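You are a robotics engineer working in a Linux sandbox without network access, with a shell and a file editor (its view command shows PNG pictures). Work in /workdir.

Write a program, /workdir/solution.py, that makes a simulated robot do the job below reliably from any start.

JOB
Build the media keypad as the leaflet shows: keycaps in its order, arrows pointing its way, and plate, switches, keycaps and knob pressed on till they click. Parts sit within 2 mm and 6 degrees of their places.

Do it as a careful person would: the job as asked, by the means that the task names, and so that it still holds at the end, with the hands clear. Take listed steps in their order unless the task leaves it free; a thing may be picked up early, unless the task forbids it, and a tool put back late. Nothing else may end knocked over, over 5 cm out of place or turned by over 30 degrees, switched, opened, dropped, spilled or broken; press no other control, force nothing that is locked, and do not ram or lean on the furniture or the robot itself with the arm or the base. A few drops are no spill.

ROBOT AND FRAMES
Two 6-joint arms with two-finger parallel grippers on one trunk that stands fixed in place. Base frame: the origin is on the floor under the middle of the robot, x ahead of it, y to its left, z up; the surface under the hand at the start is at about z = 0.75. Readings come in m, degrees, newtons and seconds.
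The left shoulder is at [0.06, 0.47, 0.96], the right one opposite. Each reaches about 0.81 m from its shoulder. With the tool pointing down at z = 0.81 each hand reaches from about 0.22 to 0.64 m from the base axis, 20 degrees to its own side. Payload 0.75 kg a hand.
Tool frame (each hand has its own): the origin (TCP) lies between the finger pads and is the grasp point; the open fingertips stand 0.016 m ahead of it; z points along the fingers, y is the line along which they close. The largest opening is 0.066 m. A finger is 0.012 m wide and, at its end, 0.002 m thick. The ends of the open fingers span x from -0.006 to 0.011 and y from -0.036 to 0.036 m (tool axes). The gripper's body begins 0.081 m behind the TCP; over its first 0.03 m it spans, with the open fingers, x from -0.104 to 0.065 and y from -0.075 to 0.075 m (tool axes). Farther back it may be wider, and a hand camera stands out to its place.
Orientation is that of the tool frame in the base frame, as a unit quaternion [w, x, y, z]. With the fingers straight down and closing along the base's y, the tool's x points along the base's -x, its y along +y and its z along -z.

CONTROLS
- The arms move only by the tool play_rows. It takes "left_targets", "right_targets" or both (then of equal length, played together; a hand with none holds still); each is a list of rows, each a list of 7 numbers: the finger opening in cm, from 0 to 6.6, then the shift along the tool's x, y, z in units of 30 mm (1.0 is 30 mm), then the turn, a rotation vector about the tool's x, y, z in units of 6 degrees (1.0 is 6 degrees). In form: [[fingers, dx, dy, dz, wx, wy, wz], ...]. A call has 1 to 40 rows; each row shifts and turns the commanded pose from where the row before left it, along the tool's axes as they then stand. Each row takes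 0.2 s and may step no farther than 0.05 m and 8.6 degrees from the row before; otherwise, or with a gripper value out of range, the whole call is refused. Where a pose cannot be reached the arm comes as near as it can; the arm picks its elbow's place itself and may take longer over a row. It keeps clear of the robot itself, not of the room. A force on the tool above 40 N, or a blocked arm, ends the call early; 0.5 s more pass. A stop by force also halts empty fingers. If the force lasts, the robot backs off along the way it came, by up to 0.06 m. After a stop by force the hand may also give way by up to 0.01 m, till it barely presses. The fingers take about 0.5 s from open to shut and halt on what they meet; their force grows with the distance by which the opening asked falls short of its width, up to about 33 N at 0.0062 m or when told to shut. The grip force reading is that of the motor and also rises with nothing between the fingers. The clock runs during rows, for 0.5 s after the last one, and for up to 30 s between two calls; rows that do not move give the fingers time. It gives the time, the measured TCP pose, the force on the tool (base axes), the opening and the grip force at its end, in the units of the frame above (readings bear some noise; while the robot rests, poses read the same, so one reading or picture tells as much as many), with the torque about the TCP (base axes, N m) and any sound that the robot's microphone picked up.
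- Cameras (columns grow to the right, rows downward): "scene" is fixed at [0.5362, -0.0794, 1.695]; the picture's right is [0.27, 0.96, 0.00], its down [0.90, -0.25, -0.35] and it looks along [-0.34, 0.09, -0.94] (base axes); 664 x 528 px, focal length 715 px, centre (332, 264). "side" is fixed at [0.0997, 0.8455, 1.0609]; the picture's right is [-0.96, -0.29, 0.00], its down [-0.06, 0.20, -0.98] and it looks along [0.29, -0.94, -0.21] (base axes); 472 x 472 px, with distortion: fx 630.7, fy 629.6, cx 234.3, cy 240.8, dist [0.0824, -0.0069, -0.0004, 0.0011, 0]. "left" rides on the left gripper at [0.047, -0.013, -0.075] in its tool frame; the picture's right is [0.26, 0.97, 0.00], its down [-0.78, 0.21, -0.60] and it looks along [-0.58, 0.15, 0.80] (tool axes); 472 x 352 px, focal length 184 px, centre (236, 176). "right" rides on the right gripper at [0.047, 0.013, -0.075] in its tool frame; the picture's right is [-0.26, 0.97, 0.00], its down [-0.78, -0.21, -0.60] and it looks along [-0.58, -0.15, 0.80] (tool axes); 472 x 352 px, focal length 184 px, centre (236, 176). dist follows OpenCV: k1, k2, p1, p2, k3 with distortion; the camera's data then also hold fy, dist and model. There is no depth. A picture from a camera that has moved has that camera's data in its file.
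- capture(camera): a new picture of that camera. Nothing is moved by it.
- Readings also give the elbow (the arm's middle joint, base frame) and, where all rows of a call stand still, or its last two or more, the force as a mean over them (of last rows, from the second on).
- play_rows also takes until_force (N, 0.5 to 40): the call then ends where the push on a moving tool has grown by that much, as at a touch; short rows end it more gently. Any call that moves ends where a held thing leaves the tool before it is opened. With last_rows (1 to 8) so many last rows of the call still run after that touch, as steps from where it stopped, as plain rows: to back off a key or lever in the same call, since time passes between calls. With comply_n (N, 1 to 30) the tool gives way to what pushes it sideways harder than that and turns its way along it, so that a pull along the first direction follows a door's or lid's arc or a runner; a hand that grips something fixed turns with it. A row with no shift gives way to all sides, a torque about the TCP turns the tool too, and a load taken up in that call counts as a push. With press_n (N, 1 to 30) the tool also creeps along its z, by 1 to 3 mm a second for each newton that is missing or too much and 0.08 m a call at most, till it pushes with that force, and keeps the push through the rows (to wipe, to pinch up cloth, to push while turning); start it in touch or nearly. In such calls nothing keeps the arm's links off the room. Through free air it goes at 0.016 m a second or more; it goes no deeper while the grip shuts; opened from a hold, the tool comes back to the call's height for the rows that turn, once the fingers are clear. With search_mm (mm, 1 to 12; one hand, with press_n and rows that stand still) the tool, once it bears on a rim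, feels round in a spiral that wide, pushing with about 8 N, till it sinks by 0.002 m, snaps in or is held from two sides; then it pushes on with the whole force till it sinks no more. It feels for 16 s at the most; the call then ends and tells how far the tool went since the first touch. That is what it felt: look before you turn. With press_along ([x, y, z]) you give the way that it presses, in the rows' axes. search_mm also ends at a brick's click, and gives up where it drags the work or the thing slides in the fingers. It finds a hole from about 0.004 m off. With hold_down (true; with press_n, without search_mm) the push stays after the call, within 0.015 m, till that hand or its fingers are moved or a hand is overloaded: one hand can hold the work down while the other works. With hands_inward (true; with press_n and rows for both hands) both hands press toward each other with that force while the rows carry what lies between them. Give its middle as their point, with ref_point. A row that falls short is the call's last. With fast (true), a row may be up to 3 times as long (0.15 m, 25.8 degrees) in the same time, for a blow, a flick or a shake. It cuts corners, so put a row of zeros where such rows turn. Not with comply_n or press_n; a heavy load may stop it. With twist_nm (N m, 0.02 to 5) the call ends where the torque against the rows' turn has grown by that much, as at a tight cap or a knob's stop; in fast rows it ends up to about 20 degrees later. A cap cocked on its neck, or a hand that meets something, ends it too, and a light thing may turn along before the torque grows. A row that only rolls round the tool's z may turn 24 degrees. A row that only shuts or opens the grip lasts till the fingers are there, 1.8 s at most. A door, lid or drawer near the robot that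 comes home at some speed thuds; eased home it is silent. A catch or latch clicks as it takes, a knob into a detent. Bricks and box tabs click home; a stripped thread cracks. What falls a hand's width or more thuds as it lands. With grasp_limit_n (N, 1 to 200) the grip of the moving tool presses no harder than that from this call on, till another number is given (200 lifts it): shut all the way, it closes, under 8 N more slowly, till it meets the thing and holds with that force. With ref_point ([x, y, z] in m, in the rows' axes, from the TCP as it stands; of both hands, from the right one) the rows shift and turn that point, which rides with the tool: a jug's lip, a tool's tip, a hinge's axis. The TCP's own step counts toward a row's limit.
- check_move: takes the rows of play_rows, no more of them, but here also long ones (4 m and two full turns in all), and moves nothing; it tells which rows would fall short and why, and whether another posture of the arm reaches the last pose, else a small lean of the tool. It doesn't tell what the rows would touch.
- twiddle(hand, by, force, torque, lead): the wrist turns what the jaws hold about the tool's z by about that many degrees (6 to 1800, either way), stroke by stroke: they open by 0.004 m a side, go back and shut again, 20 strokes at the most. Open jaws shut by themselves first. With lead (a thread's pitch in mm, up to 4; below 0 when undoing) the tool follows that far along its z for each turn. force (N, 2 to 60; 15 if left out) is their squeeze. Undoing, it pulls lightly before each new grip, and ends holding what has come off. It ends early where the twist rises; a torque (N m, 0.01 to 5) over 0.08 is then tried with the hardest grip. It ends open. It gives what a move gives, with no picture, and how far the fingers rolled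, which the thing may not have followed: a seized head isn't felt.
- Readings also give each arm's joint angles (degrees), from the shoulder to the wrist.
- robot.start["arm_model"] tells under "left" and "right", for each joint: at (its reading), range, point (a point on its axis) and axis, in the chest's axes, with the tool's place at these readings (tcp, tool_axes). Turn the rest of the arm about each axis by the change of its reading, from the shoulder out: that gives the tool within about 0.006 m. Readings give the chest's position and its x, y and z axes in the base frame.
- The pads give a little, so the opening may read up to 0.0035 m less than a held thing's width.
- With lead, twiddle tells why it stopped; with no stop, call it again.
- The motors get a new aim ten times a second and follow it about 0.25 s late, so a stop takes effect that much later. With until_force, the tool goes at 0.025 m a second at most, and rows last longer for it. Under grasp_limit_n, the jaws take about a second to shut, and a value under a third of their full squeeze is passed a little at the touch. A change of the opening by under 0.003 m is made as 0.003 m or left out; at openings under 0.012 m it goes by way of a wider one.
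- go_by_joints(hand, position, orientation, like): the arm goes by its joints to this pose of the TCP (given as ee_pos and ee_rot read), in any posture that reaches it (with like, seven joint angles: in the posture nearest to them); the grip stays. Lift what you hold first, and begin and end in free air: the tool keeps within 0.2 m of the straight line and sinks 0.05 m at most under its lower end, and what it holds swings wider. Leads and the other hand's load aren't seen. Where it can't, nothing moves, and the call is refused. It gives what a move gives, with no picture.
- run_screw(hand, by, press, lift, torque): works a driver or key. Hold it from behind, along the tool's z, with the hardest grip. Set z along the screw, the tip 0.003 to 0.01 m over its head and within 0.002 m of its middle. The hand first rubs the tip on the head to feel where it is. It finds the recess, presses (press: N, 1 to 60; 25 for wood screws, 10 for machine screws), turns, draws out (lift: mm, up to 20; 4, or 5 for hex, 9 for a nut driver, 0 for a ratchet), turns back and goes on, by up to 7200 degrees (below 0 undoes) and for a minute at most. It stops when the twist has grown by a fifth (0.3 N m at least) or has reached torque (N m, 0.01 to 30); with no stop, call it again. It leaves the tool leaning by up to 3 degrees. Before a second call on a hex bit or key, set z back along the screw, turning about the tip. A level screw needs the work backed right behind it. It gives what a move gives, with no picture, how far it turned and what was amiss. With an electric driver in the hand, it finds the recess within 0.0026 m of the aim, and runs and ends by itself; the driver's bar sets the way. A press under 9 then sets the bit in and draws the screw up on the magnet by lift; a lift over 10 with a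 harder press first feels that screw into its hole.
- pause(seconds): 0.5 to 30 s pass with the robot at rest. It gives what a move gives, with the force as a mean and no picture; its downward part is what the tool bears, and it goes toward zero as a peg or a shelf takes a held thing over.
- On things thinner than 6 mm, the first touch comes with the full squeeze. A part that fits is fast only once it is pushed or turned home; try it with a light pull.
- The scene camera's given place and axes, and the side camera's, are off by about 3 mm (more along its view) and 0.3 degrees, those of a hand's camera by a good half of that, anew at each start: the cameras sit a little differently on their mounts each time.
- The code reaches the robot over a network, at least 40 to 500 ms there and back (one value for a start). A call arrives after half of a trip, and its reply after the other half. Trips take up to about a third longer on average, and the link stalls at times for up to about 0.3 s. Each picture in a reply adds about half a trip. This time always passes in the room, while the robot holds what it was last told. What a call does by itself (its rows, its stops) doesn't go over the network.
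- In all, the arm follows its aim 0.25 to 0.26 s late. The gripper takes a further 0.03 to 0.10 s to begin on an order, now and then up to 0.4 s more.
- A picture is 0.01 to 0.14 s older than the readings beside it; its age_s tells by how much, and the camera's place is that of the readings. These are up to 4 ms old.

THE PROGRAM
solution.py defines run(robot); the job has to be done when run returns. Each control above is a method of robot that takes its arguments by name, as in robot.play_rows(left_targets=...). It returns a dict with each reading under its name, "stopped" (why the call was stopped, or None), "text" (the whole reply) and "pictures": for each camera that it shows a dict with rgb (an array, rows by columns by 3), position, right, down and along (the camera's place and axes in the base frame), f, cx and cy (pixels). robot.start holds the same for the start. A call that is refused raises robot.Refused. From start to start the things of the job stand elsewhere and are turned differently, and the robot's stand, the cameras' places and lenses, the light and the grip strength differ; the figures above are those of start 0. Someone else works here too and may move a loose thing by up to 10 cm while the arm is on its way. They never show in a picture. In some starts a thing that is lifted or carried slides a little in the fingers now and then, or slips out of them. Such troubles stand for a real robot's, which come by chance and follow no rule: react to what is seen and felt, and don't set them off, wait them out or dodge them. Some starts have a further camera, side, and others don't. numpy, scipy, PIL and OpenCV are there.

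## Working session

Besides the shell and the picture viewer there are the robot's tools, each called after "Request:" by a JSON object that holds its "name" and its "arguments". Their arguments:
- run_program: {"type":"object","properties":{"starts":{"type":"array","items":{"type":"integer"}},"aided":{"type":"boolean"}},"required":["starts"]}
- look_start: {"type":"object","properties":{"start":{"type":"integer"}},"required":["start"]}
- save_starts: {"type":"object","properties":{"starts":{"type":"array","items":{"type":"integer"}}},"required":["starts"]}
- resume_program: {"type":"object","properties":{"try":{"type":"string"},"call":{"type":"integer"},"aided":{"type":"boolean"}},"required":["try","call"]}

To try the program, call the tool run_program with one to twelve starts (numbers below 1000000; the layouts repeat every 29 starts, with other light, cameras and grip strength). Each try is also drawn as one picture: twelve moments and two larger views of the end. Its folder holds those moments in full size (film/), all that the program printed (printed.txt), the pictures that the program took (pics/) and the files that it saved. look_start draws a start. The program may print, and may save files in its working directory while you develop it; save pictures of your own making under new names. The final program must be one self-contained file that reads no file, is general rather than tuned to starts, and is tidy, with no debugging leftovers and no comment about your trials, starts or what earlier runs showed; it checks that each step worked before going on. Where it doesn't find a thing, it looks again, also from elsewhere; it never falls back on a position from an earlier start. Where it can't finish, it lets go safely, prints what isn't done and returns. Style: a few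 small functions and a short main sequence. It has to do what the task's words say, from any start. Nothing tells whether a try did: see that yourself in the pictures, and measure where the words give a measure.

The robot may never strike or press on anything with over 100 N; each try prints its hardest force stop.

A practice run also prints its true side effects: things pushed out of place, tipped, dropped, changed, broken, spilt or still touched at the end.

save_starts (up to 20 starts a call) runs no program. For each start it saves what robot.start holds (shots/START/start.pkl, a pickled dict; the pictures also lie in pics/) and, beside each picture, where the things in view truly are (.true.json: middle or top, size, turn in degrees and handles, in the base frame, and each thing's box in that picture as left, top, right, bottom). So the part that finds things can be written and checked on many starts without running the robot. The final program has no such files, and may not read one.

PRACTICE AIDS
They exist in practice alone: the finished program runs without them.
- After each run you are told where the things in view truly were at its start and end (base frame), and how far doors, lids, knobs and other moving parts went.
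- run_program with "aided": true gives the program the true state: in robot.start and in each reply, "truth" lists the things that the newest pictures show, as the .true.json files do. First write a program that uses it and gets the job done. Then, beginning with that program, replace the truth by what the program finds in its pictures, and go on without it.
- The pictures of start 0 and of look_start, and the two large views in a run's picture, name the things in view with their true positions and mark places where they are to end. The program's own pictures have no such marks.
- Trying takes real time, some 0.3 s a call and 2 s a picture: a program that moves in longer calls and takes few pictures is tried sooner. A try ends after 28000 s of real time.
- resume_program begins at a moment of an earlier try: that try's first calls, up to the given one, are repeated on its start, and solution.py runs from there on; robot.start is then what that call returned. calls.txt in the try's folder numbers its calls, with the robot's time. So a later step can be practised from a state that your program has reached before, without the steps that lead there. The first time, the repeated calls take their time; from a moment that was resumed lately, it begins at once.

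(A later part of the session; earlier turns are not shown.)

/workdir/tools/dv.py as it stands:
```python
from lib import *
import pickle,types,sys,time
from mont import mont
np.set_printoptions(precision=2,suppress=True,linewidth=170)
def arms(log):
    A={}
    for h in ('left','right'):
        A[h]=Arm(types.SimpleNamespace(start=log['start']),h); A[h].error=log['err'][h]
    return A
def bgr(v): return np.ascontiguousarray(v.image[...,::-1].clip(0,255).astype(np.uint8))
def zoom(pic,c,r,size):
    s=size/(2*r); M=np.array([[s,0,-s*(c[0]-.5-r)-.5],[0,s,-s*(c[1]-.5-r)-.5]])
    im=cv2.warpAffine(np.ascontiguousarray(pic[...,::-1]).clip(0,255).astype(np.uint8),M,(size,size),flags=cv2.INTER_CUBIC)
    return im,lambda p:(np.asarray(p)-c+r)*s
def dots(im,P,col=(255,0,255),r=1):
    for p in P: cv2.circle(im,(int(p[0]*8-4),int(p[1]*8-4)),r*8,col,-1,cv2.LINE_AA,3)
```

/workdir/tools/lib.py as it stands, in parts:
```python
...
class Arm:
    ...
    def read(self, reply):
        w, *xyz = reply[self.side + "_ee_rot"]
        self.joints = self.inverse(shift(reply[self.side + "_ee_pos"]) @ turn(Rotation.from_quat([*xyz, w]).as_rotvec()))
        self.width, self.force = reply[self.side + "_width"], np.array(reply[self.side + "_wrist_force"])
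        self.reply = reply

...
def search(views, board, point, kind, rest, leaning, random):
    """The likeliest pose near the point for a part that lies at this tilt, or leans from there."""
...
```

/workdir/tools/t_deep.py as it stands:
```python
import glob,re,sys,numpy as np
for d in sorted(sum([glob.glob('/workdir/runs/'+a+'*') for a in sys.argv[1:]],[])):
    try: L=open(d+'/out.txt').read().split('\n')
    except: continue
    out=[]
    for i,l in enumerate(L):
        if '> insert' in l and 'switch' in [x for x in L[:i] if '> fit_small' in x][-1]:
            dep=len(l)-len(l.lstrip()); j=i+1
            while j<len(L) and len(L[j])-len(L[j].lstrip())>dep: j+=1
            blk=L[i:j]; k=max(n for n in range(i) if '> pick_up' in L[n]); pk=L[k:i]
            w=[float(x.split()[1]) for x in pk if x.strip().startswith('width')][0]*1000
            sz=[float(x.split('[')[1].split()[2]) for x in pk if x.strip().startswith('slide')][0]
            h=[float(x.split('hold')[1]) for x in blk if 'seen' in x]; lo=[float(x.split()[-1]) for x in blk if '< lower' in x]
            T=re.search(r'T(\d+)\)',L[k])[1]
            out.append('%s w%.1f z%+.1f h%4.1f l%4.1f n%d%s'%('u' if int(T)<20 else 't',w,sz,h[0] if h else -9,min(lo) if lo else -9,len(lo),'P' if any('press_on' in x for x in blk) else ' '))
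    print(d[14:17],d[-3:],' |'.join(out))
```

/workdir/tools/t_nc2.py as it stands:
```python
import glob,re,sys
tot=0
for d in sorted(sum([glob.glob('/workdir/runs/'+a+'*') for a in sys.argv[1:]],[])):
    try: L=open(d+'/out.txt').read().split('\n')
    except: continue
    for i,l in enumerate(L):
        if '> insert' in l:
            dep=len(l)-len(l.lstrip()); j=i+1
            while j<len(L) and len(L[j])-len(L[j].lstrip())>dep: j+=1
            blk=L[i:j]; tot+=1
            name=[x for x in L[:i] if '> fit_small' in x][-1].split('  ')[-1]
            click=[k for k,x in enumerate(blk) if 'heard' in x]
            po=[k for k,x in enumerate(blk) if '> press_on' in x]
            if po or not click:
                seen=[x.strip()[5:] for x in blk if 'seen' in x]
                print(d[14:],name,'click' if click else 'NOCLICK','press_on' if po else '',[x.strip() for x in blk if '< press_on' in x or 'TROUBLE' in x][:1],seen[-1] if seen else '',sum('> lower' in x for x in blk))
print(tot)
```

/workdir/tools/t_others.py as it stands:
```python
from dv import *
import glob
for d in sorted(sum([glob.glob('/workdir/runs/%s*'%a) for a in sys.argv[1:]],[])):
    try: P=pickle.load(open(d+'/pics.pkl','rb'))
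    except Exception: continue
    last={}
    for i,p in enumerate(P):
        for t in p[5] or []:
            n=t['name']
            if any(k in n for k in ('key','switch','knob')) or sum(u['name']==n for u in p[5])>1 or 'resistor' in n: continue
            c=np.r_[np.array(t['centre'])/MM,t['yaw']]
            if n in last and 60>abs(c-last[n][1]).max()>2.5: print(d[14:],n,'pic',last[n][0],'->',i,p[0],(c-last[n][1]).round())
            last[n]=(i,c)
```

Request:
{"name": "run_program", "arguments": {"starts": [466,467,468,469,470,471,472,473,474,475,476,477], "aided": true}}

```text
start 466: the program ran to its end; ended at 1376 s after 990 calls; force stops 0; side effects: none; picture: runs/089_start466/film.png
truly, at the start (base frame, m): keypad case middle [0.453, 0.142, 0.774], turned -100.0 degrees; keypad circuit board middle [0.435, 0.355, 0.779], turned -90.0 degrees; switch plate middle [0.345, 0.355, 0.771], turned -90.0 degrees; key switch middle [0.491, -0.04, 0.768], turned -176.0 degrees; key switch middle [0.272, -0.104, 0.757], turned 23.0 degrees; key switch middle [0.27, -0.009, 0.757], turned 169.0 degrees; key switch middle [0.337, -0.157, 0.757], turned 146.0 degrees; key switch middle [0.428, 0.029, 0.768], turned -14.0 degrees; keycap middle [0.26, -0.063, 0.754], turned 179.0 degrees; keycap middle [0.446, -0.098, 0.765], turned 44.0 degrees; keycap middle [0.305, 0.113, 0.765], turned -90.0 degrees; keycap middle [0.365, -0.101, 0.765], turned 93.0 degrees; keycap middle [0.395, -0.057, 0.765], turned 43.0 degrees; knurled knob middle [0.506, -0.137, 0.763], turned 84.0 degrees; project board middle [0.39, 0.16, 0.759], turned -90.0 degrees; precision screwdriver middle [0.623, -0.121, 0.756], turned -6.0 degrees
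truly, at the end (base frame, m): keypad case middle [0.449, 0.143, 0.774], turned -100.0 degrees; keypad circuit board middle [0.449, 0.143, 0.79], turned 79.0 degrees; switch plate middle [0.449, 0.143, 0.784], turned 80.0 degrees; key switch middle [0.447, 0.127, 0.789], turned -100.0 degrees; key switch middle [0.453, 0.165, 0.789], turned 169.0 degrees; key switch middle [0.443, 0.108, 0.789], turned -11.0 degrees; key switch middle [0.45, 0.146, 0.789], turned 79.0 degrees; key switch middle [0.44, 0.09, 0.789], turned -11.0 degrees; keycap middle [0.44, 0.09, 0.797], turned 79.0 degrees; keycap middle [0.443, 0.108, 0.797], turned 80.0 degrees; keycap middle [0.447, 0.127, 0.797], turned 79.0 degrees; keycap middle [0.45, 0.146, 0.797], turned -11.0 degrees; keycap middle [0.453, 0.165, 0.797], turned -101.0 degrees; knurled knob middle [0.459, 0.194, 0.796], turned 59.0 degrees; steel parts dish middle [0.43, 0.56, 0.771], turned 0.0 degrees; small battery middle [0.579, 0.538, 0.759], turned -78.0 degrees
#173 the switch is not in the left hand as it should be
end #990

start 467: the program ran to its end; ended at 1167 s after 791 calls; force stops 0; side effects: none; picture: runs/089_start467/film.png
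truly, at the start (base frame, m): keypad case middle [0.339, 0.229, 0.774], turned -67.0 degrees; keypad circuit board middle [0.373, 0.41, 0.779], turned -88.0 degrees; switch plate middle [0.283, 0.407, 0.771], turned -88.0 degrees; key switch middle [0.467, -0.039, 0.757], turned -176.0 degrees; key switch middle [0.359, -0.07, 0.768], turned -19.0 degrees; key switch middle [0.419, -0.12, 0.757], turned 163.0 degrees; key switch middle [0.256, -0.113, 0.757], turned -57.0 degrees; key switch middle [0.445, 0.072, 0.768], turned -71.0 degrees; keycap middle [0.366, 0.107, 0.765], turned -8.0 degrees; keycap middle [0.242, 0.08, 0.765], turned -108.0 degrees; keycap middle [0.258, 0.165, 0.765], turned -49.0 degrees; keycap middle [0.253, -0.013, 0.765], turned 115.0 degrees; keycap middle [0.426, 0.031, 0.765], turned -123.0 degrees; knurled knob middle [0.35, 0.061, 0.769], turned 172.0 degrees; project board middle [0.336, 0.214, 0.759], turned -88.0 degrees; leaflet middle [0.568, 0.21, 0.883], turned -90.0 degrees
truly, at the end (base frame, m): keypad case middle [0.336, 0.23, 0.774], turned -66.0 degrees; keypad circuit board middle [0.336, 0.23, 0.79], turned -66.0 degrees; switch plate middle [0.336, 0.23, 0.784], turned -66.0 degrees; key switch middle [0.322, 0.262, 0.789], turned -66.0 degrees; key switch middle [0.337, 0.227, 0.789], turned -156.0 degrees; key switch middle [0.33, 0.245, 0.789], turned -156.0 degrees; key switch middle [0.314, 0.28, 0.789], turned -156.0 degrees; key switch middle [0.345, 0.21, 0.789], turned 24.0 degrees; keycap middle [0.314, 0.28, 0.797], turned -67.0 degrees; keycap middle [0.322, 0.262, 0.797], turned -66.0 degrees; keycap middle [0.33, 0.245, 0.797], turned -66.0 degrees; keycap middle [0.337, 0.227, 0.797], turned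 24.0 degrees; keycap middle [0.345, 0.21, 0.797], turned 113.0 degrees; knurled knob middle [0.356, 0.183, 0.796], turned -73.0 degrees; steel parts dish middle [0.38, 0.61, 0.771], turned 0.0 degrees; ruler middle [0.237, 0.691, 0.751], turned -90.0 degrees
end #791

start 468: the program ran to its end; ended at 1572 s after 1158 calls; force stops 0; side effects: none; picture: runs/089_start468/film.png
truly, at the start (base frame, m): keypad case middle [0.408, 0.062, 0.774], turned 32.0 degrees; keypad circuit board middle [0.425, 0.269, 0.779], turned -88.0 degrees; switch plate middle [0.335, 0.265, 0.771], turned -88.0 degrees; key switch middle [0.289, -0.067, 0.768], turned 174.0 degrees; key switch middle [0.312, -0.191, 0.768], turned 168.0 degrees; key switch middle [0.481, -0.1, 0.768], turned 12.0 degrees; key switch middle [0.49, -0.211, 0.768], turned -9.0 degrees; key switch middle [0.498, -0.144, 0.768], turned -90.0 degrees; keycap middle [0.435, -0.038, 0.765], turned 72.0 degrees; keycap middle [0.376, -0.053, 0.765], turned -61.0 degrees; keycap middle [0.417, -0.102, 0.765], turned 46.0 degrees; keycap middle [0.443, -0.247, 0.754], turned 8.0 degrees; keycap middle [0.492, -0.061, 0.765], turned 30.0 degrees; knurled knob middle [0.37, -0.243, 0.76], turned 1.0 degrees; project board middle [0.387, 0.072, 0.759], turned -88.0 degrees; leaflet middle [0.618, 0.06, 0.883], turned -90.0 degrees
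truly, at the end (base frame, m): keypad case middle [0.405, 0.066, 0.774], turned 30.0 degrees; keypad circuit board middle [0.405, 0.066, 0.79], turned -150.0 degrees; switch plate middle [0.405, 0.066, 0.784], turned -150.0 degrees; key switch middle [0.386, 0.055, 0.789], turned -60.0 degrees; key switch middle [0.419, 0.074, 0.789], turned 120.0 degrees; key switch middle [0.435, 0.084, 0.789], turned -61.0 degrees; key switch middle [0.452, 0.094, 0.789], turned 120.0 degrees; key switch middle [0.403, 0.065, 0.789], turned 30.0 degrees; keycap middle [0.452, 0.094, 0.797], turned -150.0 degrees; keycap middle [0.435, 0.084, 0.797], turned -150.0 degrees; keycap middle [0.419, 0.074, 0.797], turned -150.0 degrees; keycap middle [0.403, 0.065, 0.797], turned -60.0 degrees; keycap middle [0.386, 0.055, 0.797], turned -150.0 degrees; knurled knob middle [0.36, 0.04, 0.796], turned 124.0 degrees; ruler middle [0.311, 0.572, 0.751], turned -93.0 degrees; steel parts dish middle [0.43, 0.46, 0.771], turned 0.0 degrees
end #1158

start 469: the program ran to its end; ended at 1514 s after 1015 calls; force stops 0; side effects: none; picture: runs/089_start469/film.png
truly, at the start (base frame, m): keypad case middle [0.48, 0.098, 0.774], turned 157.0 degrees; keypad circuit board middle [0.535, 0.305, 0.779], turned -90.0 degrees; switch plate middle [0.445, 0.305, 0.771], turned -90.0 degrees; key switch middle [0.402, -0.136, 0.768], turned 61.0 degrees; key switch middle [0.572, -0.202, 0.757], turned 43.0 degrees; key switch middle [0.391, -0.028, 0.768], turned 148.0 degrees; key switch middle [0.588, -0.054, 0.768], turned 33.0 degrees; key switch middle [0.586, 0.071, 0.768], turned -84.0 degrees; keycap middle [0.5, -0.12, 0.765], turned -90.0 degrees;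 keycap middle [0.474, -0.01, 0.765], turned 151.0 degrees; keycap middle [0.391, -0.065, 0.765], turned -109.0 degrees; keycap middle [0.484, -0.169, 0.765], turned 69.0 degrees; keycap middle [0.574, -0.011, 0.765], turned -173.0 degrees; knurled knob middle [0.512, -0.056, 0.769], turned 2.0 degrees; project board middle [0.49, 0.11, 0.759], turned -90.0 degrees; leaflet middle [0.717, 0.111, 0.883], turned -90.0 degrees
truly, at the end (base frame, m): keypad case middle [0.457, 0.144, 0.774], turned -137.0 degrees; keypad circuit board middle [0.456, 0.144, 0.79], turned 43.0 degrees; switch plate middle [0.457, 0.144, 0.784], turned 43.0 degrees; key switch middle [0.459, 0.146, 0.789], turned -47.0 degrees; key switch middle [0.417, 0.107, 0.789], turned -47.0 degrees; key switch middle [0.445, 0.133, 0.789], turned -137.0 degrees; key switch middle [0.431, 0.12, 0.789], turned -46.0 degrees; key switch middle [0.473, 0.159, 0.789], turned 134.0 degrees; keycap middle [0.417, 0.107, 0.797], turned 43.0 degrees; keycap middle [0.431, 0.12, 0.797], turned 43.0 degrees; keycap middle [0.445, 0.133, 0.797], turned 43.0 degrees; keycap middle [0.459, 0.146, 0.797], turned 43.0 degrees; keycap middle [0.473, 0.159, 0.797], turned 43.0 degrees; knurled knob middle [0.494, 0.18, 0.796], turned 7.0 degrees; ruler middle [0.395, 0.623, 0.751], turned -89.0 degrees; power resistor middle [0.478, 0.66, 0.758], turned -82.0 degrees
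end #1015

start 470: the program ran to its end; ended at 1647 s after 1160 calls; force stops 0; side effects: none; picture: runs/089_start470/film.png
truly, at the start (base frame, m): keypad case middle [0.361, 0.129, 0.774], turned 174.0 degrees; keypad circuit board middle [0.385, 0.255, 0.779], turned -90.0 degrees; switch plate middle [0.295, 0.255, 0.771], turned -90.0 degrees; key switch middle [0.238, -0.094, 0.768], turned -22.0 degrees; key switch middle [0.213, -0.158, 0.757], turned -7.0 degrees; key switch middle [0.239, 0.018, 0.768], turned -154.0 degrees; key switch middle [0.437, -0.187, 0.768], turned -46.0 degrees; key switch middle [0.262, -0.198, 0.768], turned -73.0 degrees; keycap middle [0.387, -0.221, 0.765], turned 140.0 degrees; keycap middle [0.442, -0.065, 0.765], turned 162.0 degrees; keycap middle [0.311, -0.091, 0.765], turned 66.0 degrees; keycap middle [0.303, 0.027, 0.765], turned 156.0 degrees; keycap middle [0.344, 0.029, 0.765], turned -78.0 degrees; knurled knob middle [0.407, -0.044, 0.769], turned 93.0 degrees; project board middle [0.34, 0.06, 0.759], turned -90.0 degrees; leaflet middle [0.568, 0.06, 0.883], turned -90.0 degrees
truly, at the end (base frame, m): keypad case middle [0.359, 0.13, 0.774], turned 174.0 degrees; keypad circuit board middle [0.359, 0.131, 0.79], turned 174.0 degrees; switch plate middle [0.359, 0.13, 0.784], turned 174.0 degrees; key switch middle [0.337, 0.133, 0.789], turned 174.0 degrees; keycap middle [0.413, 0.125, 0.797], turned 174.0 degrees; keycap middle [0.394, 0.127, 0.797], turned 174.0 degrees; keycap middle [0.375, 0.129, 0.797], turned 174.0 degrees; keycap middle [0.356, 0.131, 0.797], turned -5.0 degrees; keycap middle [0.337, 0.133, 0.797], turned 85.0 degrees; knurled knob middle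 [0.307, 0.136, 0.796], turned 107.0 degrees; steel parts dish middle [0.372, 0.449, 0.771], turned 1.0 degrees; ruler middle [0.242, 0.589, 0.751], turned -91.0 degrees; power resistor middle [0.368, 0.676, 0.758], turned -90.0 degrees; power resistor middle [0.412, 0.674, 0.758], turned -95.0 degrees; small battery middle [0.511, 0.496, 0.759], turned -87.0 degrees; parts tray middle [0.374, 0.716, 0.758], turned -93.0 degrees
#278 the switch is not in the right hand as it should be
end #1160

start 471: the program ran to its end; ended at 1718 s after 1051 calls; force stops 0; side effects: none; picture: runs/089_start471/film.png
truly, at the start (base frame, m): keypad case middle [0.435, 0.08, 0.774], turned 15.0 degrees; keypad circuit board middle [0.485, 0.255, 0.779], turned -90.0 degrees; switch plate middle [0.395, 0.255, 0.771], turned -90.0 degrees; key switch middle [0.483, 0.008, 0.768], turned 9.0 degrees; key switch middle [0.429, -0.207, 0.768], turned 143.0 degrees; key switch middle [0.476, -0.167, 0.768], turned 74.0 degrees; key switch middle [0.511, -0.041, 0.768], turned 164.0 degrees; key switch middle [0.42, -0.014, 0.768], turned 117.0 degrees; keycap middle [0.56, -0.099, 0.754], turned 0.0 degrees; keycap middle [0.46, -0.103, 0.765], turned -54.0 degrees; keycap middle [0.532, 0.009, 0.765], turned 21.0 degrees; keycap middle [0.497, -0.265, 0.754], turned -58.0 degrees; keycap middle [0.343, -0.085, 0.765], turned 69.0 degrees; knurled knob middle [0.385, -0.221, 0.769], turned 117.0 degrees; project board middle [0.44, 0.06, 0.759], turned -90.0 degrees; leaflet middle [0.668, 0.06, 0.883], turned -90.0 degrees
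truly, at the end (base frame, m): keypad case middle [0.408, 0.093, 0.774], turned -134.0 degrees; keypad circuit board middle [0.408, 0.094, 0.79], turned -134.0 degrees; switch plate middle [0.408, 0.093, 0.784], turned -134.0 degrees; key switch middle [0.432, 0.119, 0.789], turned -44.0 degrees; key switch middle [0.419, 0.105, 0.789], turned 45.0 degrees; key switch middle [0.392, 0.078, 0.789], turned 135.0 degrees; key switch middle [0.445, 0.132, 0.789], turned 46.0 degrees; key switch middle [0.405, 0.091, 0.789], turned 46.0 degrees; keycap middle [0.445, 0.132, 0.797], turned -135.0 degrees; keycap middle [0.432, 0.119, 0.797], turned -135.0 degrees; keycap middle [0.419, 0.105, 0.797], turned -134.0 degrees; keycap middle [0.405, 0.091, 0.797], turned -44.0 degrees; keycap middle [0.392, 0.078, 0.797], turned 135.0 degrees; knurled knob middle [0.371, 0.056, 0.796], turned 9.0 degrees; ruler middle [0.357, 0.577, 0.751], turned -89.0 degrees; steel parts dish middle [0.471, 0.446, 0.771], turned 0.0 degrees
end #1051

start 472: the program ran to its end; ended at 837 s after 651 calls; force stops 0; side effects: none; picture: runs/089_start472/film.png
truly, at the start (base frame, m): keypad case middle [0.306, 0.196, 0.774], turned -162.0 degrees; keypad circuit board middle [0.375, 0.35, 0.779], turned -90.0 degrees; switch plate middle [0.285, 0.351, 0.771], turned -90.0 degrees; key switch middle [0.406, 0.105, 0.768], turned -66.0 degrees; key switch middle [0.237, 0.072, 0.768], turned 155.0 degrees; key switch middle [0.323, 0.123, 0.768], turned -108.0 degrees; key switch middle [0.36, -0.121, 0.768], turned -45.0 degrees; key switch middle [0.43, -0.055, 0.768], turned -45.0 degrees; keycap middle [0.359, 0.053, 0.765], turned 158.0 degrees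; keycap middle [0.228, -0.092, 0.765], turned -178.0 degrees; keycap middle [0.37, -0.006, 0.765], turned 89.0 degrees; keycap middle [0.411, 0.042, 0.765], turned 180.0 degrees; keycap middle [0.272, 0.126, 0.765], turned 83.0 degrees; knurled knob middle [0.265, -0.136, 0.769], turned 34.0 degrees; leaflet middle [0.568, 0.16, 0.883], turned -90.0 degrees; precision screwdriver middle [0.573, -0.121, 0.756], turned -6.0 degrees
truly, at the end (base frame, m): keypad case middle [0.304, 0.198, 0.774], turned -161.0 degrees; keypad circuit board middle [0.304, 0.198, 0.79], turned 19.0 degrees; switch plate middle [0.304, 0.198, 0.784], turned 19.0 degrees; key switch middle [0.289, 0.193, 0.789], turned -71.0 degrees; key switch middle [0.307, 0.199, 0.789], turned 20.0 degrees; key switch middle [0.271, 0.187, 0.789], turned -162.0 degrees; key switch middle [0.325, 0.205, 0.789], turned -71.0 degrees; key switch middle [0.253, 0.181, 0.789], turned -71.0 degrees; keycap middle [0.253, 0.181, 0.797], turned 18.0 degrees; keycap middle [0.271, 0.187, 0.797], turned 19.0 degrees; keycap middle [0.289, 0.193, 0.797], turned 18.0 degrees; keycap middle [0.307, 0.199, 0.797], turned -72.0 degrees; keycap middle [0.325, 0.205, 0.797], turned 19.0 degrees; knurled knob middle [0.353, 0.215, 0.796], turned -50.0 degrees; steel parts dish middle [0.386, 0.551, 0.771], turned 2.0 degrees; ruler middle [0.252, 0.654, 0.751], turned -90.0 degrees
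end #651

start 473: the program ran to its end; ended at 1217 s after 804 calls; force stops 0; side effects: none; picture: runs/089_start473/film.png
truly, at the start (base frame, m): keypad case middle [0.341, 0.114, 0.774], turned -21.0 degrees; keypad circuit board middle [0.377, 0.261, 0.779], turned -88.0 degrees; switch plate middle [0.287, 0.258, 0.771], turned -88.0 degrees; key switch middle [0.245, -0.011, 0.768], turned -48.0 degrees; key switch middle [0.348, 0.035, 0.768], turned 113.0 degrees; key switch middle [0.261, -0.062, 0.768], turned 54.0 degrees; key switch middle [0.319, -0.064, 0.768], turned 90.0 degrees; key switch middle [0.329, -0.245, 0.757], turned 7.0 degrees; keycap middle [0.322, -0.149, 0.765], turned -165.0 degrees; keycap middle [0.376, -0.202, 0.765], turned -101.0 degrees; keycap middle [0.362, -0.237, 0.761], turned 22.0 degrees; keycap middle [0.433, -0.22, 0.765], turned 176.0 degrees; keycap middle [0.439, 0.039, 0.765], turned -54.0 degrees; knurled knob middle [0.301, 0.005, 0.769], turned -46.0 degrees; precision screwdriver middle [0.573, -0.222, 0.756], turned -6.0 degrees; project board middle [0.338, 0.064, 0.759], turned -88.0 degrees
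truly, at the end (base frame, m): keypad case middle [0.337, 0.12, 0.774], turned -21.0 degrees; keypad circuit board middle [0.337, 0.121, 0.79], turned -21.0 degrees; switch plate middle [0.337, 0.12, 0.784], turned -20.0 degrees; key switch middle [0.322, 0.126, 0.789], turned 69.0 degrees; key switch middle [0.287, 0.139, 0.789], turned -111.0 degrees; key switch middle [0.358, 0.112, 0.789], turned -111.0 degrees; key switch middle [0.305, 0.132, 0.789], turned 70.0 degrees; key switch middle [0.34, 0.119, 0.789], turned -111.0 degrees; keycap middle [0.287, 0.139, 0.797], turned -20.0 degrees; keycap middle [0.305, 0.132, 0.797], turned -20.0 degrees; keycap middle [0.322, 0.126, 0.797], turned -20.0 degrees; keycap middle [0.34, 0.119, 0.797], turned 70.0 degrees; keycap middle [0.358, 0.112, 0.797], turned -110.0 degrees; knurled knob middle [0.386, 0.102, 0.796], turned -131.0 degrees; ruler middle [0.239, 0.564, 0.751], turned -90.0 degrees; steel parts dish middle [0.38, 0.46, 0.771], turned 0.0 degrees
end #804

start 474: the program ran to its end; ended at 1592 s after 942 calls; force stops 0; side effects: none; picture: runs/089_start474/film.png
truly, at the start (base frame, m): keypad case middle [0.32, 0.224, 0.774], turned -5.0 degrees; keypad circuit board middle [0.385, 0.405, 0.779], turned -90.0 degrees; switch plate middle [0.295, 0.405, 0.771], turned -90.0 degrees; key switch middle [0.205, 0.303, 0.757], turned 154.0 degrees; key switch middle [0.42, 0.113, 0.768], turned 42.0 degrees; key switch middle [0.371, -0.063, 0.768], turned -171.0 degrees; key switch middle [0.32, 0.022, 0.768], turned 154.0 degrees; key switch middle [0.412, 0.012, 0.768], turned 44.0 degrees; keycap middle [0.344, 0.107, 0.765], turned -144.0 degrees; keycap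 middle [0.299, 0.168, 0.765], turned 63.0 degrees; keycap middle [0.336, -0.065, 0.765], turned 21.0 degrees; keycap middle [0.209, -0.053, 0.754], turned 170.0 degrees; keycap middle [0.432, 0.075, 0.765], turned 110.0 degrees; knurled knob middle [0.353, 0.152, 0.769], turned -95.0 degrees; project board middle [0.34, 0.21, 0.759], turned -90.0 degrees; leaflet middle [0.568, 0.21, 0.883], turned -90.0 degrees
truly, at the end (base frame, m): keypad case middle [0.318, 0.226, 0.774], turned -5.0 degrees; keypad circuit board middle [0.318, 0.226, 0.79], turned -5.0 degrees; switch plate middle [0.318, 0.226, 0.784], turned -5.0 degrees; key switch middle [0.265, 0.231, 0.789], turned -4.0 degrees; key switch middle [0.302, 0.227, 0.789], turned -95.0 degrees; key switch middle [0.34, 0.224, 0.789], turned 175.0 degrees; key switch middle [0.283, 0.229, 0.789], turned 85.0 degrees; key switch middle [0.321, 0.226, 0.789], turned -5.0 degrees; keycap middle [0.265, 0.231, 0.797], turned -5.0 degrees; keycap middle [0.283, 0.229, 0.797], turned -6.0 degrees; keycap middle [0.302, 0.227, 0.797], turned -5.0 degrees; keycap middle [0.321, 0.226, 0.797], turned 175.0 degrees; keycap middle [0.34, 0.224, 0.797], turned 86.0 degrees; knurled knob middle [0.37, 0.222, 0.796], turned -116.0 degrees; ruler middle [0.253, 0.691, 0.751], turned -90.0 degrees; steel parts dish middle [0.38, 0.61, 0.771], turned 0.0 degrees
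end #942

start 475: the program ran to its end; ended at 1226 s after 866 calls; force stops 0; side effects: none; picture: runs/089_start475/film.png
truly, at the start (base frame, m): keypad case middle [0.395, 0.11, 0.774], turned -90.0 degrees; keypad circuit board middle [0.385, 0.305, 0.779], turned -90.0 degrees; switch plate middle [0.295, 0.305, 0.771], turned -90.0 degrees; key switch middle [0.381, 0.001, 0.768], turned 171.0 degrees; key switch middle [0.345, -0.117, 0.768], turned -145.0 degrees; key switch middle [0.376, -0.158, 0.768], turned 86.0 degrees; key switch middle [0.237, -0.083, 0.768], turned 12.0 degrees; key switch middle [0.28, -0.198, 0.758], turned 12.0 degrees; keycap middle [0.307, 0.051, 0.765], turned -9.0 degrees; keycap middle [0.443, 0.02, 0.765], turned 129.0 degrees; keycap middle [0.461, 0.087, 0.754], turned -179.0 degrees; keycap middle [0.243, 0.072, 0.765], turned -136.0 degrees; keycap middle [0.328, -0.174, 0.765], turned 126.0 degrees; knurled knob middle [0.433, -0.101, 0.769], turned -124.0 degrees; project board middle [0.34, 0.11, 0.759], turned -90.0 degrees; leaflet middle [0.568, 0.11, 0.883], turned -90.0 degrees
truly, at the end (base frame, m): keypad case middle [0.392, 0.111, 0.774], turned -90.0 degrees; keypad circuit board middle [0.392, 0.112, 0.79], turned 90.0 degrees; switch plate middle [0.392, 0.111, 0.784], turned 90.0 degrees; key switch middle [0.392, 0.114, 0.789], turned 179.0 degrees; key switch middle [0.392, 0.076, 0.789], turned 180.0 degrees; key switch middle [0.392, 0.134, 0.789], turned 90.0 degrees; key switch middle [0.392, 0.095, 0.789], turned -90.0 degrees; key switch middle [0.392, 0.057, 0.789], turned 90.0 degrees; keycap middle [0.392, 0.057, 0.797], turned 89.0 degrees; keycap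 middle [0.392, 0.076, 0.797], turned 88.0 degrees; keycap middle [0.392, 0.095, 0.797], turned 89.0 degrees; keycap middle [0.392, 0.114, 0.797], turned -91.0 degrees; keycap middle [0.392, 0.134, 0.797], turned -1.0 degrees; knurled knob middle [0.392, 0.164, 0.796], turned 86.0 degrees; steel parts dish middle [0.371, 0.501, 0.771], turned -1.0 degrees; ruler middle [0.248, 0.588, 0.751], turned -91.0 degrees
end #866

start 476: the program ran to its end; ended at 1320 s after 954 calls; force stops 0; side effects: none; picture: runs/089_start476/film.png
truly, at the start (base frame, m): keypad case middle [0.445, 0.11, 0.774], turned -90.0 degrees; keypad circuit board middle [0.435, 0.305, 0.779], turned -90.0 degrees; switch plate middle [0.345, 0.305, 0.771], turned -90.0 degrees; key switch middle [0.372, -0.022, 0.768], turned -100.0 degrees; key switch middle [0.371, -0.141, 0.768], turned 45.0 degrees; key switch middle [0.446, -0.178, 0.768], turned 33.0 degrees; key switch middle [0.488, -0.099, 0.768], turned -137.0 degrees; key switch middle [0.379, 0.039, 0.768], turned -69.0 degrees; keycap middle [0.397, 0.074, 0.765], turned -73.0 degrees; keycap middle [0.511, 0.037, 0.754], turned 91.0 degrees; keycap middle [0.316, -0.164, 0.765], turned -2.0 degrees; keycap middle [0.461, 0.001, 0.765], turned -90.0 degrees; keycap middle [0.31, 0.083, 0.765], turned -105.0 degrees; knurled knob middle [0.265, -0.082, 0.76], turned 73.0 degrees; project board middle [0.39, 0.11, 0.759], turned -90.0 degrees; precision screwdriver middle [0.623, -0.171, 0.756], turned -6.0 degrees
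truly, at the end (base frame, m): keypad case middle [0.401, 0.132, 0.774], turned 14.0 degrees; keypad circuit board middle [0.402, 0.132, 0.79], turned -166.0 degrees; switch plate middle [0.401, 0.132, 0.784], turned -166.0 degrees; key switch middle [0.398, 0.131, 0.789], turned -166.0 degrees; key switch middle [0.435, 0.14, 0.789], turned 104.0 degrees; key switch middle [0.417, 0.136, 0.789], turned -76.0 degrees; key switch middle [0.454, 0.145, 0.789], turned 14.0 degrees; key switch middle [0.38, 0.127, 0.789], turned 14.0 degrees; keycap middle [0.454, 0.145, 0.797], turned -166.0 degrees; keycap middle [0.435, 0.14, 0.797], turned -167.0 degrees; keycap middle [0.417, 0.136, 0.797], turned -166.0 degrees; keycap middle [0.398, 0.131, 0.797], turned 13.0 degrees; keycap middle [0.38, 0.127, 0.797], turned 15.0 degrees; knurled knob middle [0.351, 0.119, 0.796], turned 38.0 degrees; ruler middle [0.301, 0.602, 0.751], turned -93.0 degrees; steel parts dish middle [0.423, 0.497, 0.771], turned -3.0 degrees
end #954

start 477: the program ran to its end; ended at 1208 s after 842 calls; force stops 0; side effects: none; picture: runs/089_start477/film.png
truly, at the start (base frame, m): keypad case middle [0.391, 0.101, 0.774], turned -7.0 degrees; keypad circuit board middle [0.435, 0.255, 0.779], turned -90.0 degrees; switch plate middle [0.345, 0.255, 0.771], turned -90.0 degrees; key switch middle [0.411, -0.063, 0.768], turned -60.0 degrees; key switch middle [0.313, -0.076, 0.769], turned -88.0 degrees; key switch middle [0.44, -0.194, 0.768], turned 46.0 degrees; key switch middle [0.362, -0.022, 0.768], turned -172.0 degrees; key switch middle [0.304, -0.152, 0.768], turned 115.0 degrees; keycap middle [0.414, -0.24, 0.762], turned -156.0 degrees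; keycap middle [0.295, -0.02, 0.765], turned 36.0 degrees; keycap middle [0.387, -0.172, 0.765], turned 69.0 degrees; keycap middle [0.3, -0.109, 0.765], turned 105.0 degrees; keycap middle [0.292, -0.205, 0.765], turned -72.0 degrees; knurled knob middle [0.347, -0.213, 0.769], turned 106.0 degrees; project board middle [0.39, 0.06, 0.759], turned -90.0 degrees; leaflet middle [0.618, 0.06, 0.883], turned -90.0 degrees
truly, at the end (base frame, m): keypad case middle [0.389, 0.103, 0.774], turned -7.0 degrees; keypad circuit board middle [0.389, 0.103, 0.79], turned 173.0 degrees; switch plate middle [0.389, 0.103, 0.784], turned 173.0 degrees; key switch middle [0.443, 0.097, 0.789], turned 84.0 degrees; key switch middle [0.367, 0.106, 0.789], turned 84.0 degrees; key switch middle [0.405, 0.102, 0.789], turned 174.0 degrees; key switch middle [0.386, 0.104, 0.789], turned 83.0 degrees; key switch middle [0.424, 0.099, 0.789], turned 83.0 degrees; keycap middle [0.443, 0.097, 0.797], turned 173.0 degrees; keycap middle [0.424, 0.099, 0.797], turned 173.0 degrees; keycap middle [0.405, 0.102, 0.797], turned 173.0 degrees; keycap middle [0.386, 0.104, 0.797], turned -97.0 degrees; keycap middle [0.367, 0.106, 0.797], turned -7.0 degrees; knurled knob middle [0.338, 0.109, 0.796], turned -72.0 degrees; ruler middle [0.308, 0.564, 0.751], turned -93.0 degrees; steel parts dish middle [0.43, 0.46, 0.771], turned 0.0 degrees
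end #842
```

```bash
cd /workdir/tools; python3 - <<'EOF'
import glob,re,numpy as np,collections
R=collections.defaultdict(list)
for d in sorted(glob.glob('/workdir/runs/089*')):
    L=open(d+'/out.txt').read().split('\n')
    for i,l in enumerate(L):
        if 'CHECK' in l:
            a,b=L[i-3],L[i-2]; q=float(re.search(r'q(\d\.\d+)',b)[1]); v=[float(x) for x in b.split('[')[1].split(']')[0].split()]
            k=l.split()[1]; R['cap' if 'keycap' in l else k].append((np.hypot(*v[:2]),q))
            if 'False' in l: print(d[-3:],l.strip(),a.strip(),b.strip())
for k,v in R.items():
    v=np.array(v); print(k,len(v),'off',np.percentile(v[:,0],[50,90,100]).round(2),'q',np.percentile(v[:,1],[0,10,50]).round(2))
EOF
python3 t_deep.py 089; python3 t_nc2.py 089 | grep -c press_on;  python3 t_nc2.py 089 | grep NOCL; grep -B9 "TROUBLE" ../runs/089_start466/out.txt ../runs/089_start470/out.txt | cut -c20-170
```

```text
switch 60 off [0.14 0.3  1.  ] q [0.38 0.51 0.62]
cap 60 off [0.29 0.51 0.81] q [0.39 0.56 0.64]
knob 12 off [0.39 0.81 0.86] q [0.46 0.48 0.54]
089 466 u w14.4 z+2.4 h 4.8 l 2.5 n1P |u w14.4 z-0.2 h 5.2 l 2.9 n2  |u w14.4 z-1.4 h 3.7 l 1.7 n1P |u w14.4 z+0.7 h 5.3 l 1.3 n1  |u w14.4 z+1.3 h 4.8 l 2.3 n3 
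089 467 u w14.6 z-0.0 h 5.0 l 0.6 n1P |u w14.4 z+0.2 h 6.5 l 0.9 n2  |u w14.4 z+0.5 h 6.2 l 0.8 n1  |u w14.1 z-0.1 h 5.9 l 0.9 n1  |u w14.4 z-0.2 h 4.6 l 2.9 n2P
089 468 u w13.3 z-0.5 h 4.4 l 3.3 n1  |u w14.4 z+0.5 h 3.8 l 3.0 n1  |u w13.7 z-0.3 h 3.9 l 2.0 n1  |u w14.4 z+2.3 h 3.9 l 0.2 n2  |u w14.4 z+0.9 h 4.5 l 0.8 n1 
089 469 u w14.4 z+2.5 h 3.6 l 1.5 n1P |u w13.8 z-0.7 h 4.7 l 1.5 n1  |u w14.4 z+0.7 h 5.5 l 1.4 n1  |u w14.1 z-0.2 h 4.6 l 0.8 n1P |u w14.4 z+1.5 h 5.7 l 1.9 n2 
089 470 u w14.5 z+0.2 h 6.3 l 0.7 n1P |u w14.5 z-2.3 h 4.2 l 2.5 n11P |u w14.5 z-1.9 h 5.3 l 1.1 n1P |u w14.5 z+1.5 h 6.1 l 0.5 n1P |u w14.5 z-0.7 h 6.4 l 3.0 n9P
089 471 u w14.4 z-1.1 h 5.9 l 1.0 n2P |u w14.4 z+0.7 h 5.3 l 0.5 n1  |u w14.4 z+0.5 h 5.2 l 0.5 n1  |u w14.4 z-0.5 h 6.4 l 0.4 n1  |u w14.4 z-0.4 h 6.1 l 0.7 n1 
089 472 u w14.4 z+1.5 h 4.9 l 0.9 n1P |u w14.4 z+0.4 h 5.7 l 0.7 n1  |u w14.4 z+0.9 h 4.7 l 1.3 n1P |u w14.4 z+0.0 h 6.4 l 0.9 n1  |u w14.4 z-0.1 h 6.6 l 0.9 n1 
089 473 u w14.4 z+1.6 h 4.5 l 4.0 n1P |u w14.4 z+0.7 h 5.9 l-0.2 n1  |u w14.4 z-0.3 h 6.4 l 0.5 n1  |u w14.4 z-0.0 h 6.2 l 0.4 n1  |u w14.4 z-0.3 h 7.1 l 0.4 n1 
089 474 u w14.4 z+1.1 h 4.7 l 0.3 n1  |u w14.4 z+0.5 h 6.4 l 1.3 n2  |u w14.0 z-0.4 h 5.0 l 3.8 n4P |u w14.4 z+2.6 h 3.0 l 1.8 n1P |u w14.4 z+2.4 h 4.5 l 2.1 n3P
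089 475 u w14.3 z-0.4 h 6.5 l 0.3 n1  |u w14.3 z-1.4 h 6.7 l 0.2 n1  |u w14.3 z+3.2 h 3.4 l 1.6 n9P |u w14.3 z+0.5 h 4.0 l 1.4 n1P |u w14.3 z+1.1 h 5.4 l 0.9 n1 
089 476 u w14.4 z+1.3 h 5.7 l 1.8 n1P |u w14.4 z-1.5 h 6.1 l 1.4 n1  |u w14.4 z-0.6 h 8.1 l 1.3 n2  |u w14.4 z+0.7 h 6.1 l 0.7 n1P |u w14.4 z-0.2 h 7.1 l 1.3 n1 
089 477 u w14.4 z+1.2 h 5.2 l 0.7 n1  |u w13.7 z+0.2 h 3.0 l 1.9 n1P |u w13.7 z-0.9 h 4.5 l 0.8 n1  |u w14.0 z+1.3 h 5.7 l 0.7 n1  |u w13.7 z+0.3 h 4.6 l 1.2 n1 
28
6/out.txt-  > choose_grasp #161 t219  Thing(switch [377.   1. 769.] T72) 3
6/out.txt-  < choose_grasp left [-11.4 0.0 15.1 169.1 -0.0 61.6] 1.522
6/out.txt-  > pick_up #161 t219  left Thing(switch [377.   1. 769.] T72)
6/out.txt-   reach_for pic16 q0.46 [-0.2 -0.1 -0.5 -0.4 0.3 0.3]
6/out.txt-   settle 3 [0.7 -0.4 -0.9 -0.1 0.3 0.1]
6/out.txt-   slide [0.3 -0.2 -0.3 0.0 -0.0 0.1] F [-4.8  6.4  3.4]
6/out.txt-   width 0.0
6/out.txt-   slide [0.6 -0.1 -0.5 0.1 0.1 -0.0] F [-6.1  7.6  3.3]
6/out.txt-   width 0.0
6/out.txt:   TROUBLE the switch is not in the left hand as it should be

0/out.txt-  > pick_up #262 t388  right Thing(switch [ 438. -193.  768.] T0)
0/out.txt-   reach_for pic30 q0.51 [0.6 0.1 0.0 -0.1 -0.2 0.3]
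0/out.txt-   settle 1 [-0.8 -0.2 -0.9 -0.0 0.1 0.2]
0/out.txt-   slide [0.8 -0.8 0.2 0.2 0.1 0.1] F [-0.8 -0.9  2.7]
0/out.txt-   width 0.0145
0/out.txt-   width 0.0145
0/out.txt-   measure_held pic31 q0.56 [0.1 -0.2 -0.5 2.4 -0.1 -0.1]
0/out.txt-  > set_down #272 t402  right
0/out.txt-   settle 3 [0.4 -0.1 -2.9 -0.0 -0.3 -0.1]
0/out.txt:   TROUBLE the switch is not in the right hand as it should be
```

```bash
cd /workdir; ins(){ awk -v pat="$2" '$0~"> fit_small.*"pat{f=1;next} /> fit_small/{f=0} f' runs/$1/out.txt | awk '/> insert/{g=1} g' | grep -E "seen|< lower|has_entered (T|F)|push 32|heard|> press_on" | cut -c1-100 | tr -s ' ' | sed 's/< has_entered//; s/< lower/L/; s/seen//' | tr '\n' ' ' | sed 's/False /False\n/g'; echo; echo; }; ins 089_start470 "switch -35"; ins 089_start470 "switch 22"; ins 089_start475 "switch -16"; ins 089_start474 "switch -16"; python3 tools/t_others.py 089_start466 089_start470 | cut -c1-200 | head
```

```text
  [-2.07 2.76 15.19] hold 4.2  L 2.531   [ 0.2 -0.38 4.15] hold 3.0   True  push 32 [0.3 0.2 0.2 0.1 -0.2 0.1] F [-0.2 1.2 23.6]   [ 0.77 -0.69 4.69] hold 2.6   False
  [ 2.7 -0.6 10.77] hold 2.8  L 4.407   [-0.12 0.14 5.3 ] hold 2.0   False
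  [ 1.62 -1.27 8.87] hold 2.2  L 4.857   [-0.09 -0.14 5.5 ] hold 1.8   False
  [ 1.45 -1.44 8.74] hold 2.3  L 4.663   [-0.01 0.62 5.59] hold 1.8   False
  [ 2.1 -0.92 9.26] hold 2.1  L 4.973   [0.32 0.04 5.35] hold 1.8   False
  [ 2.94 -1.14 10.94] hold 2.2  L 5.179   [0.66 0.18 5.14] hold 2.1   True  push 32 [-0.0 0.0 0.4 0.1 -0.1 -0.0] F [ 7.8 -7. 27.7]   [ 1.33 -0.34 5.34] hold 2.1   False
  [ 2. 0.15 10.17] hold 2.7  L 5.153   [-0.53 -0.16 5.27] hold 2.6   True  push 32 [0.3 0.0 0.9 0.3 0.2 -0.4] F [ 2.5 -2. 25.9]   [ 0.46 -0.65 5.68] hold 2.1   False
  [ 0.98 -0.92 11.11] hold 2.4  L 5.165   [-0.11 1.33 5.66] hold 1.6   False
  [ 1.86 -2.11 9.31] hold 1.9  L 5.997   [ 0.15 -1.36 6.24] hold 1.5   False
  [ 1.15 -2.04 9.49] hold 2.2  L 5.059   [0.27 1.16 5.8 ] hold 1.6   False
  [ 2.04 -0.37 10.41] hold 1.9  L 5.822   [-0.97 0.01 5.56] hold 2.1   True  push 32 [0.2 0.1 0.5 0.2 -0.4 0.1] F [ 2.5 -3.1 26.8]   [-0. -0.9 6.24] hold 1.5   True  > press_on #488 t696 left 5.600  !! 493 ['heard: snap'] None [6.4, -7.4, 11.4] 

  [ 0.22 0.51 11.57] hold 6.4  L 3.712   [ 1.13 -0.63 4.58] hold 6.2   False
  [ 1.54 -1.39 12. ] hold 6.2  L 4.883   [-0.1 1.79 5.05] hold 5.9   False
  [0.51 0.18 9.22] hold 6.0  L 5.189   [-0.92 1.61 4.79] hold 6.2   False
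  [-0.19 -0.81 11.83] hold 6.3  L 4.361   [-0.65 1.42 4.57] hold 6.3   False
  [ 2.22 -0.31 11.62] hold 6.3  L 4.747   [1.53 0.22 4.65] hold 6.3   False
  [ 0.63 -2.1 10.17] hold 6.4  L 4.659   [2.21 1.37 4.93] hold 6.1   False
  [-0.26 -0.93 10.67] hold 6.3  L 4.420   [-1.54 1.03 4.6 ] hold 6.3   False
  [ 0.21 -0.67 9.96] hold 6.4  L 4.654   [0.04 3.28 4.82] hold 6.1   False
  [ 0.69 0.75 10.15] hold 6.2  L 2.966   [-0.31 -0.19 2.32] hold 6.4   True  push 32 [-0.3 -0.5 1.1 0.6 0.8 1.4] F [ 1.7 -3.5 26.2]   [-0.19 -0.45 1.69] hold 6.5   True  > press_on #756 t1065 left 5.600  !! 764 ['heard: snap'] None [-0.3, 0.6, 6.3] 

  [ 0.23 -0.04 12.21] hold 3.4  L 1.642   [-1.07 -0.08 3.19] hold 2.5   True  push 32 [0.2 -0.2 0.3 0.0 0.3 -0.2] F [ 2.6 -0.9 27.8]   [-1.67 -0.2 4.25] hold 1.8   False
  [-1.62 -1.86 11.84] hold 2.4  L 5.846   [ 0.71 -0.19 5.1 ] hold 2.7   False
  [-0.01 -0.53 9.64] hold 2.7  L 3.539   [-1.43 -0.01 3.8 ] hold 1.8   False
  [-1.16 -1.88 11.34] hold 2.2  L 4.247   [-1.65 -0.39 4.08] hold 1.6   False
  [-0.2 -0.33 8.97] hold 2.1  L 5.418   [1.14 0.58 5.38] hold 2.4   False
  [-0.48 -0.71 9.78] hold 2.6  L 5.531   [ 1.19 -0.34 4.95] hold 3.0   False
  [-0.34 -1.24 9.16] hold 3.0  L 2.771   [-1.26 -0.28 3.47] hold 2.2   True  push 32 [-0.1 -0.0 0.3 -0.3 0.2 -0.2] F [ 1.5 -2.4 28.4]   [-2.07 -0.68 5.09] hold 1.4   False
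  [-0.15 -0.56 10.77] hold 1.7  L 6.217   [0.08 1.23 5.96] hold 2.1   False
  [-1.42 -1.79 10.8 ] hold 2.4  L 4.616   [ 0.49 -0.21 2.61] hold 3.2   True  push 32 [0.0 -0.0 0.3 -0.3 0.2 -0.3] F [ 2.9 -4.6 29.4]   [ 0.6 -0.31 2.52] hold 3.8   True  > press_on #366 t518 left 5.600  !! 372 ['heard: snap'] None [2.4, -2.7, 10.2] 

  [ 2.64 -1.45 13.25] hold 5.0  L 4.611   [-0.83 0.37 5.14] hold 4.4   False
  [-0.33 0.53 11.78] hold 4.3  L 4.004   [-1.01 0.32 3.01] hold 4.7   True  push 32 [0.3 -0.1 1.5 -0.3 -0.1 -0.4] F [ 5.3 -4.3 23.3]   [-2.2 0.11 3.05] hold 3.9   False
  [-2.37 -0.03 11.49] hold 3.4  L 3.759   [ 0.13 -0.1 3.78] hold 3.3   True  push 32 [-0.6 -0.5 -0.3 -0.6 -1.3 -3.9] F [ 8.2 -1.2 20.3]   [0.53 0.76 4.52] hold 3.1   False
  [-2.17 -0.07 11.68] hold 3.0  L 4.046   [ 0.53 -0.6 3.88] hold 3.4   True  push 32 [-0.5 -0.9 0.0 -0.6 -1.6 -4.5] F [ 7. -1.3 25.8]   [-0.24 0.59 4.4 ] hold 3.1   True  > press_on #366 t603 left 5.600  !! 371 ['heard: snap'] None [3.8, -2.0, 11.5] 
```

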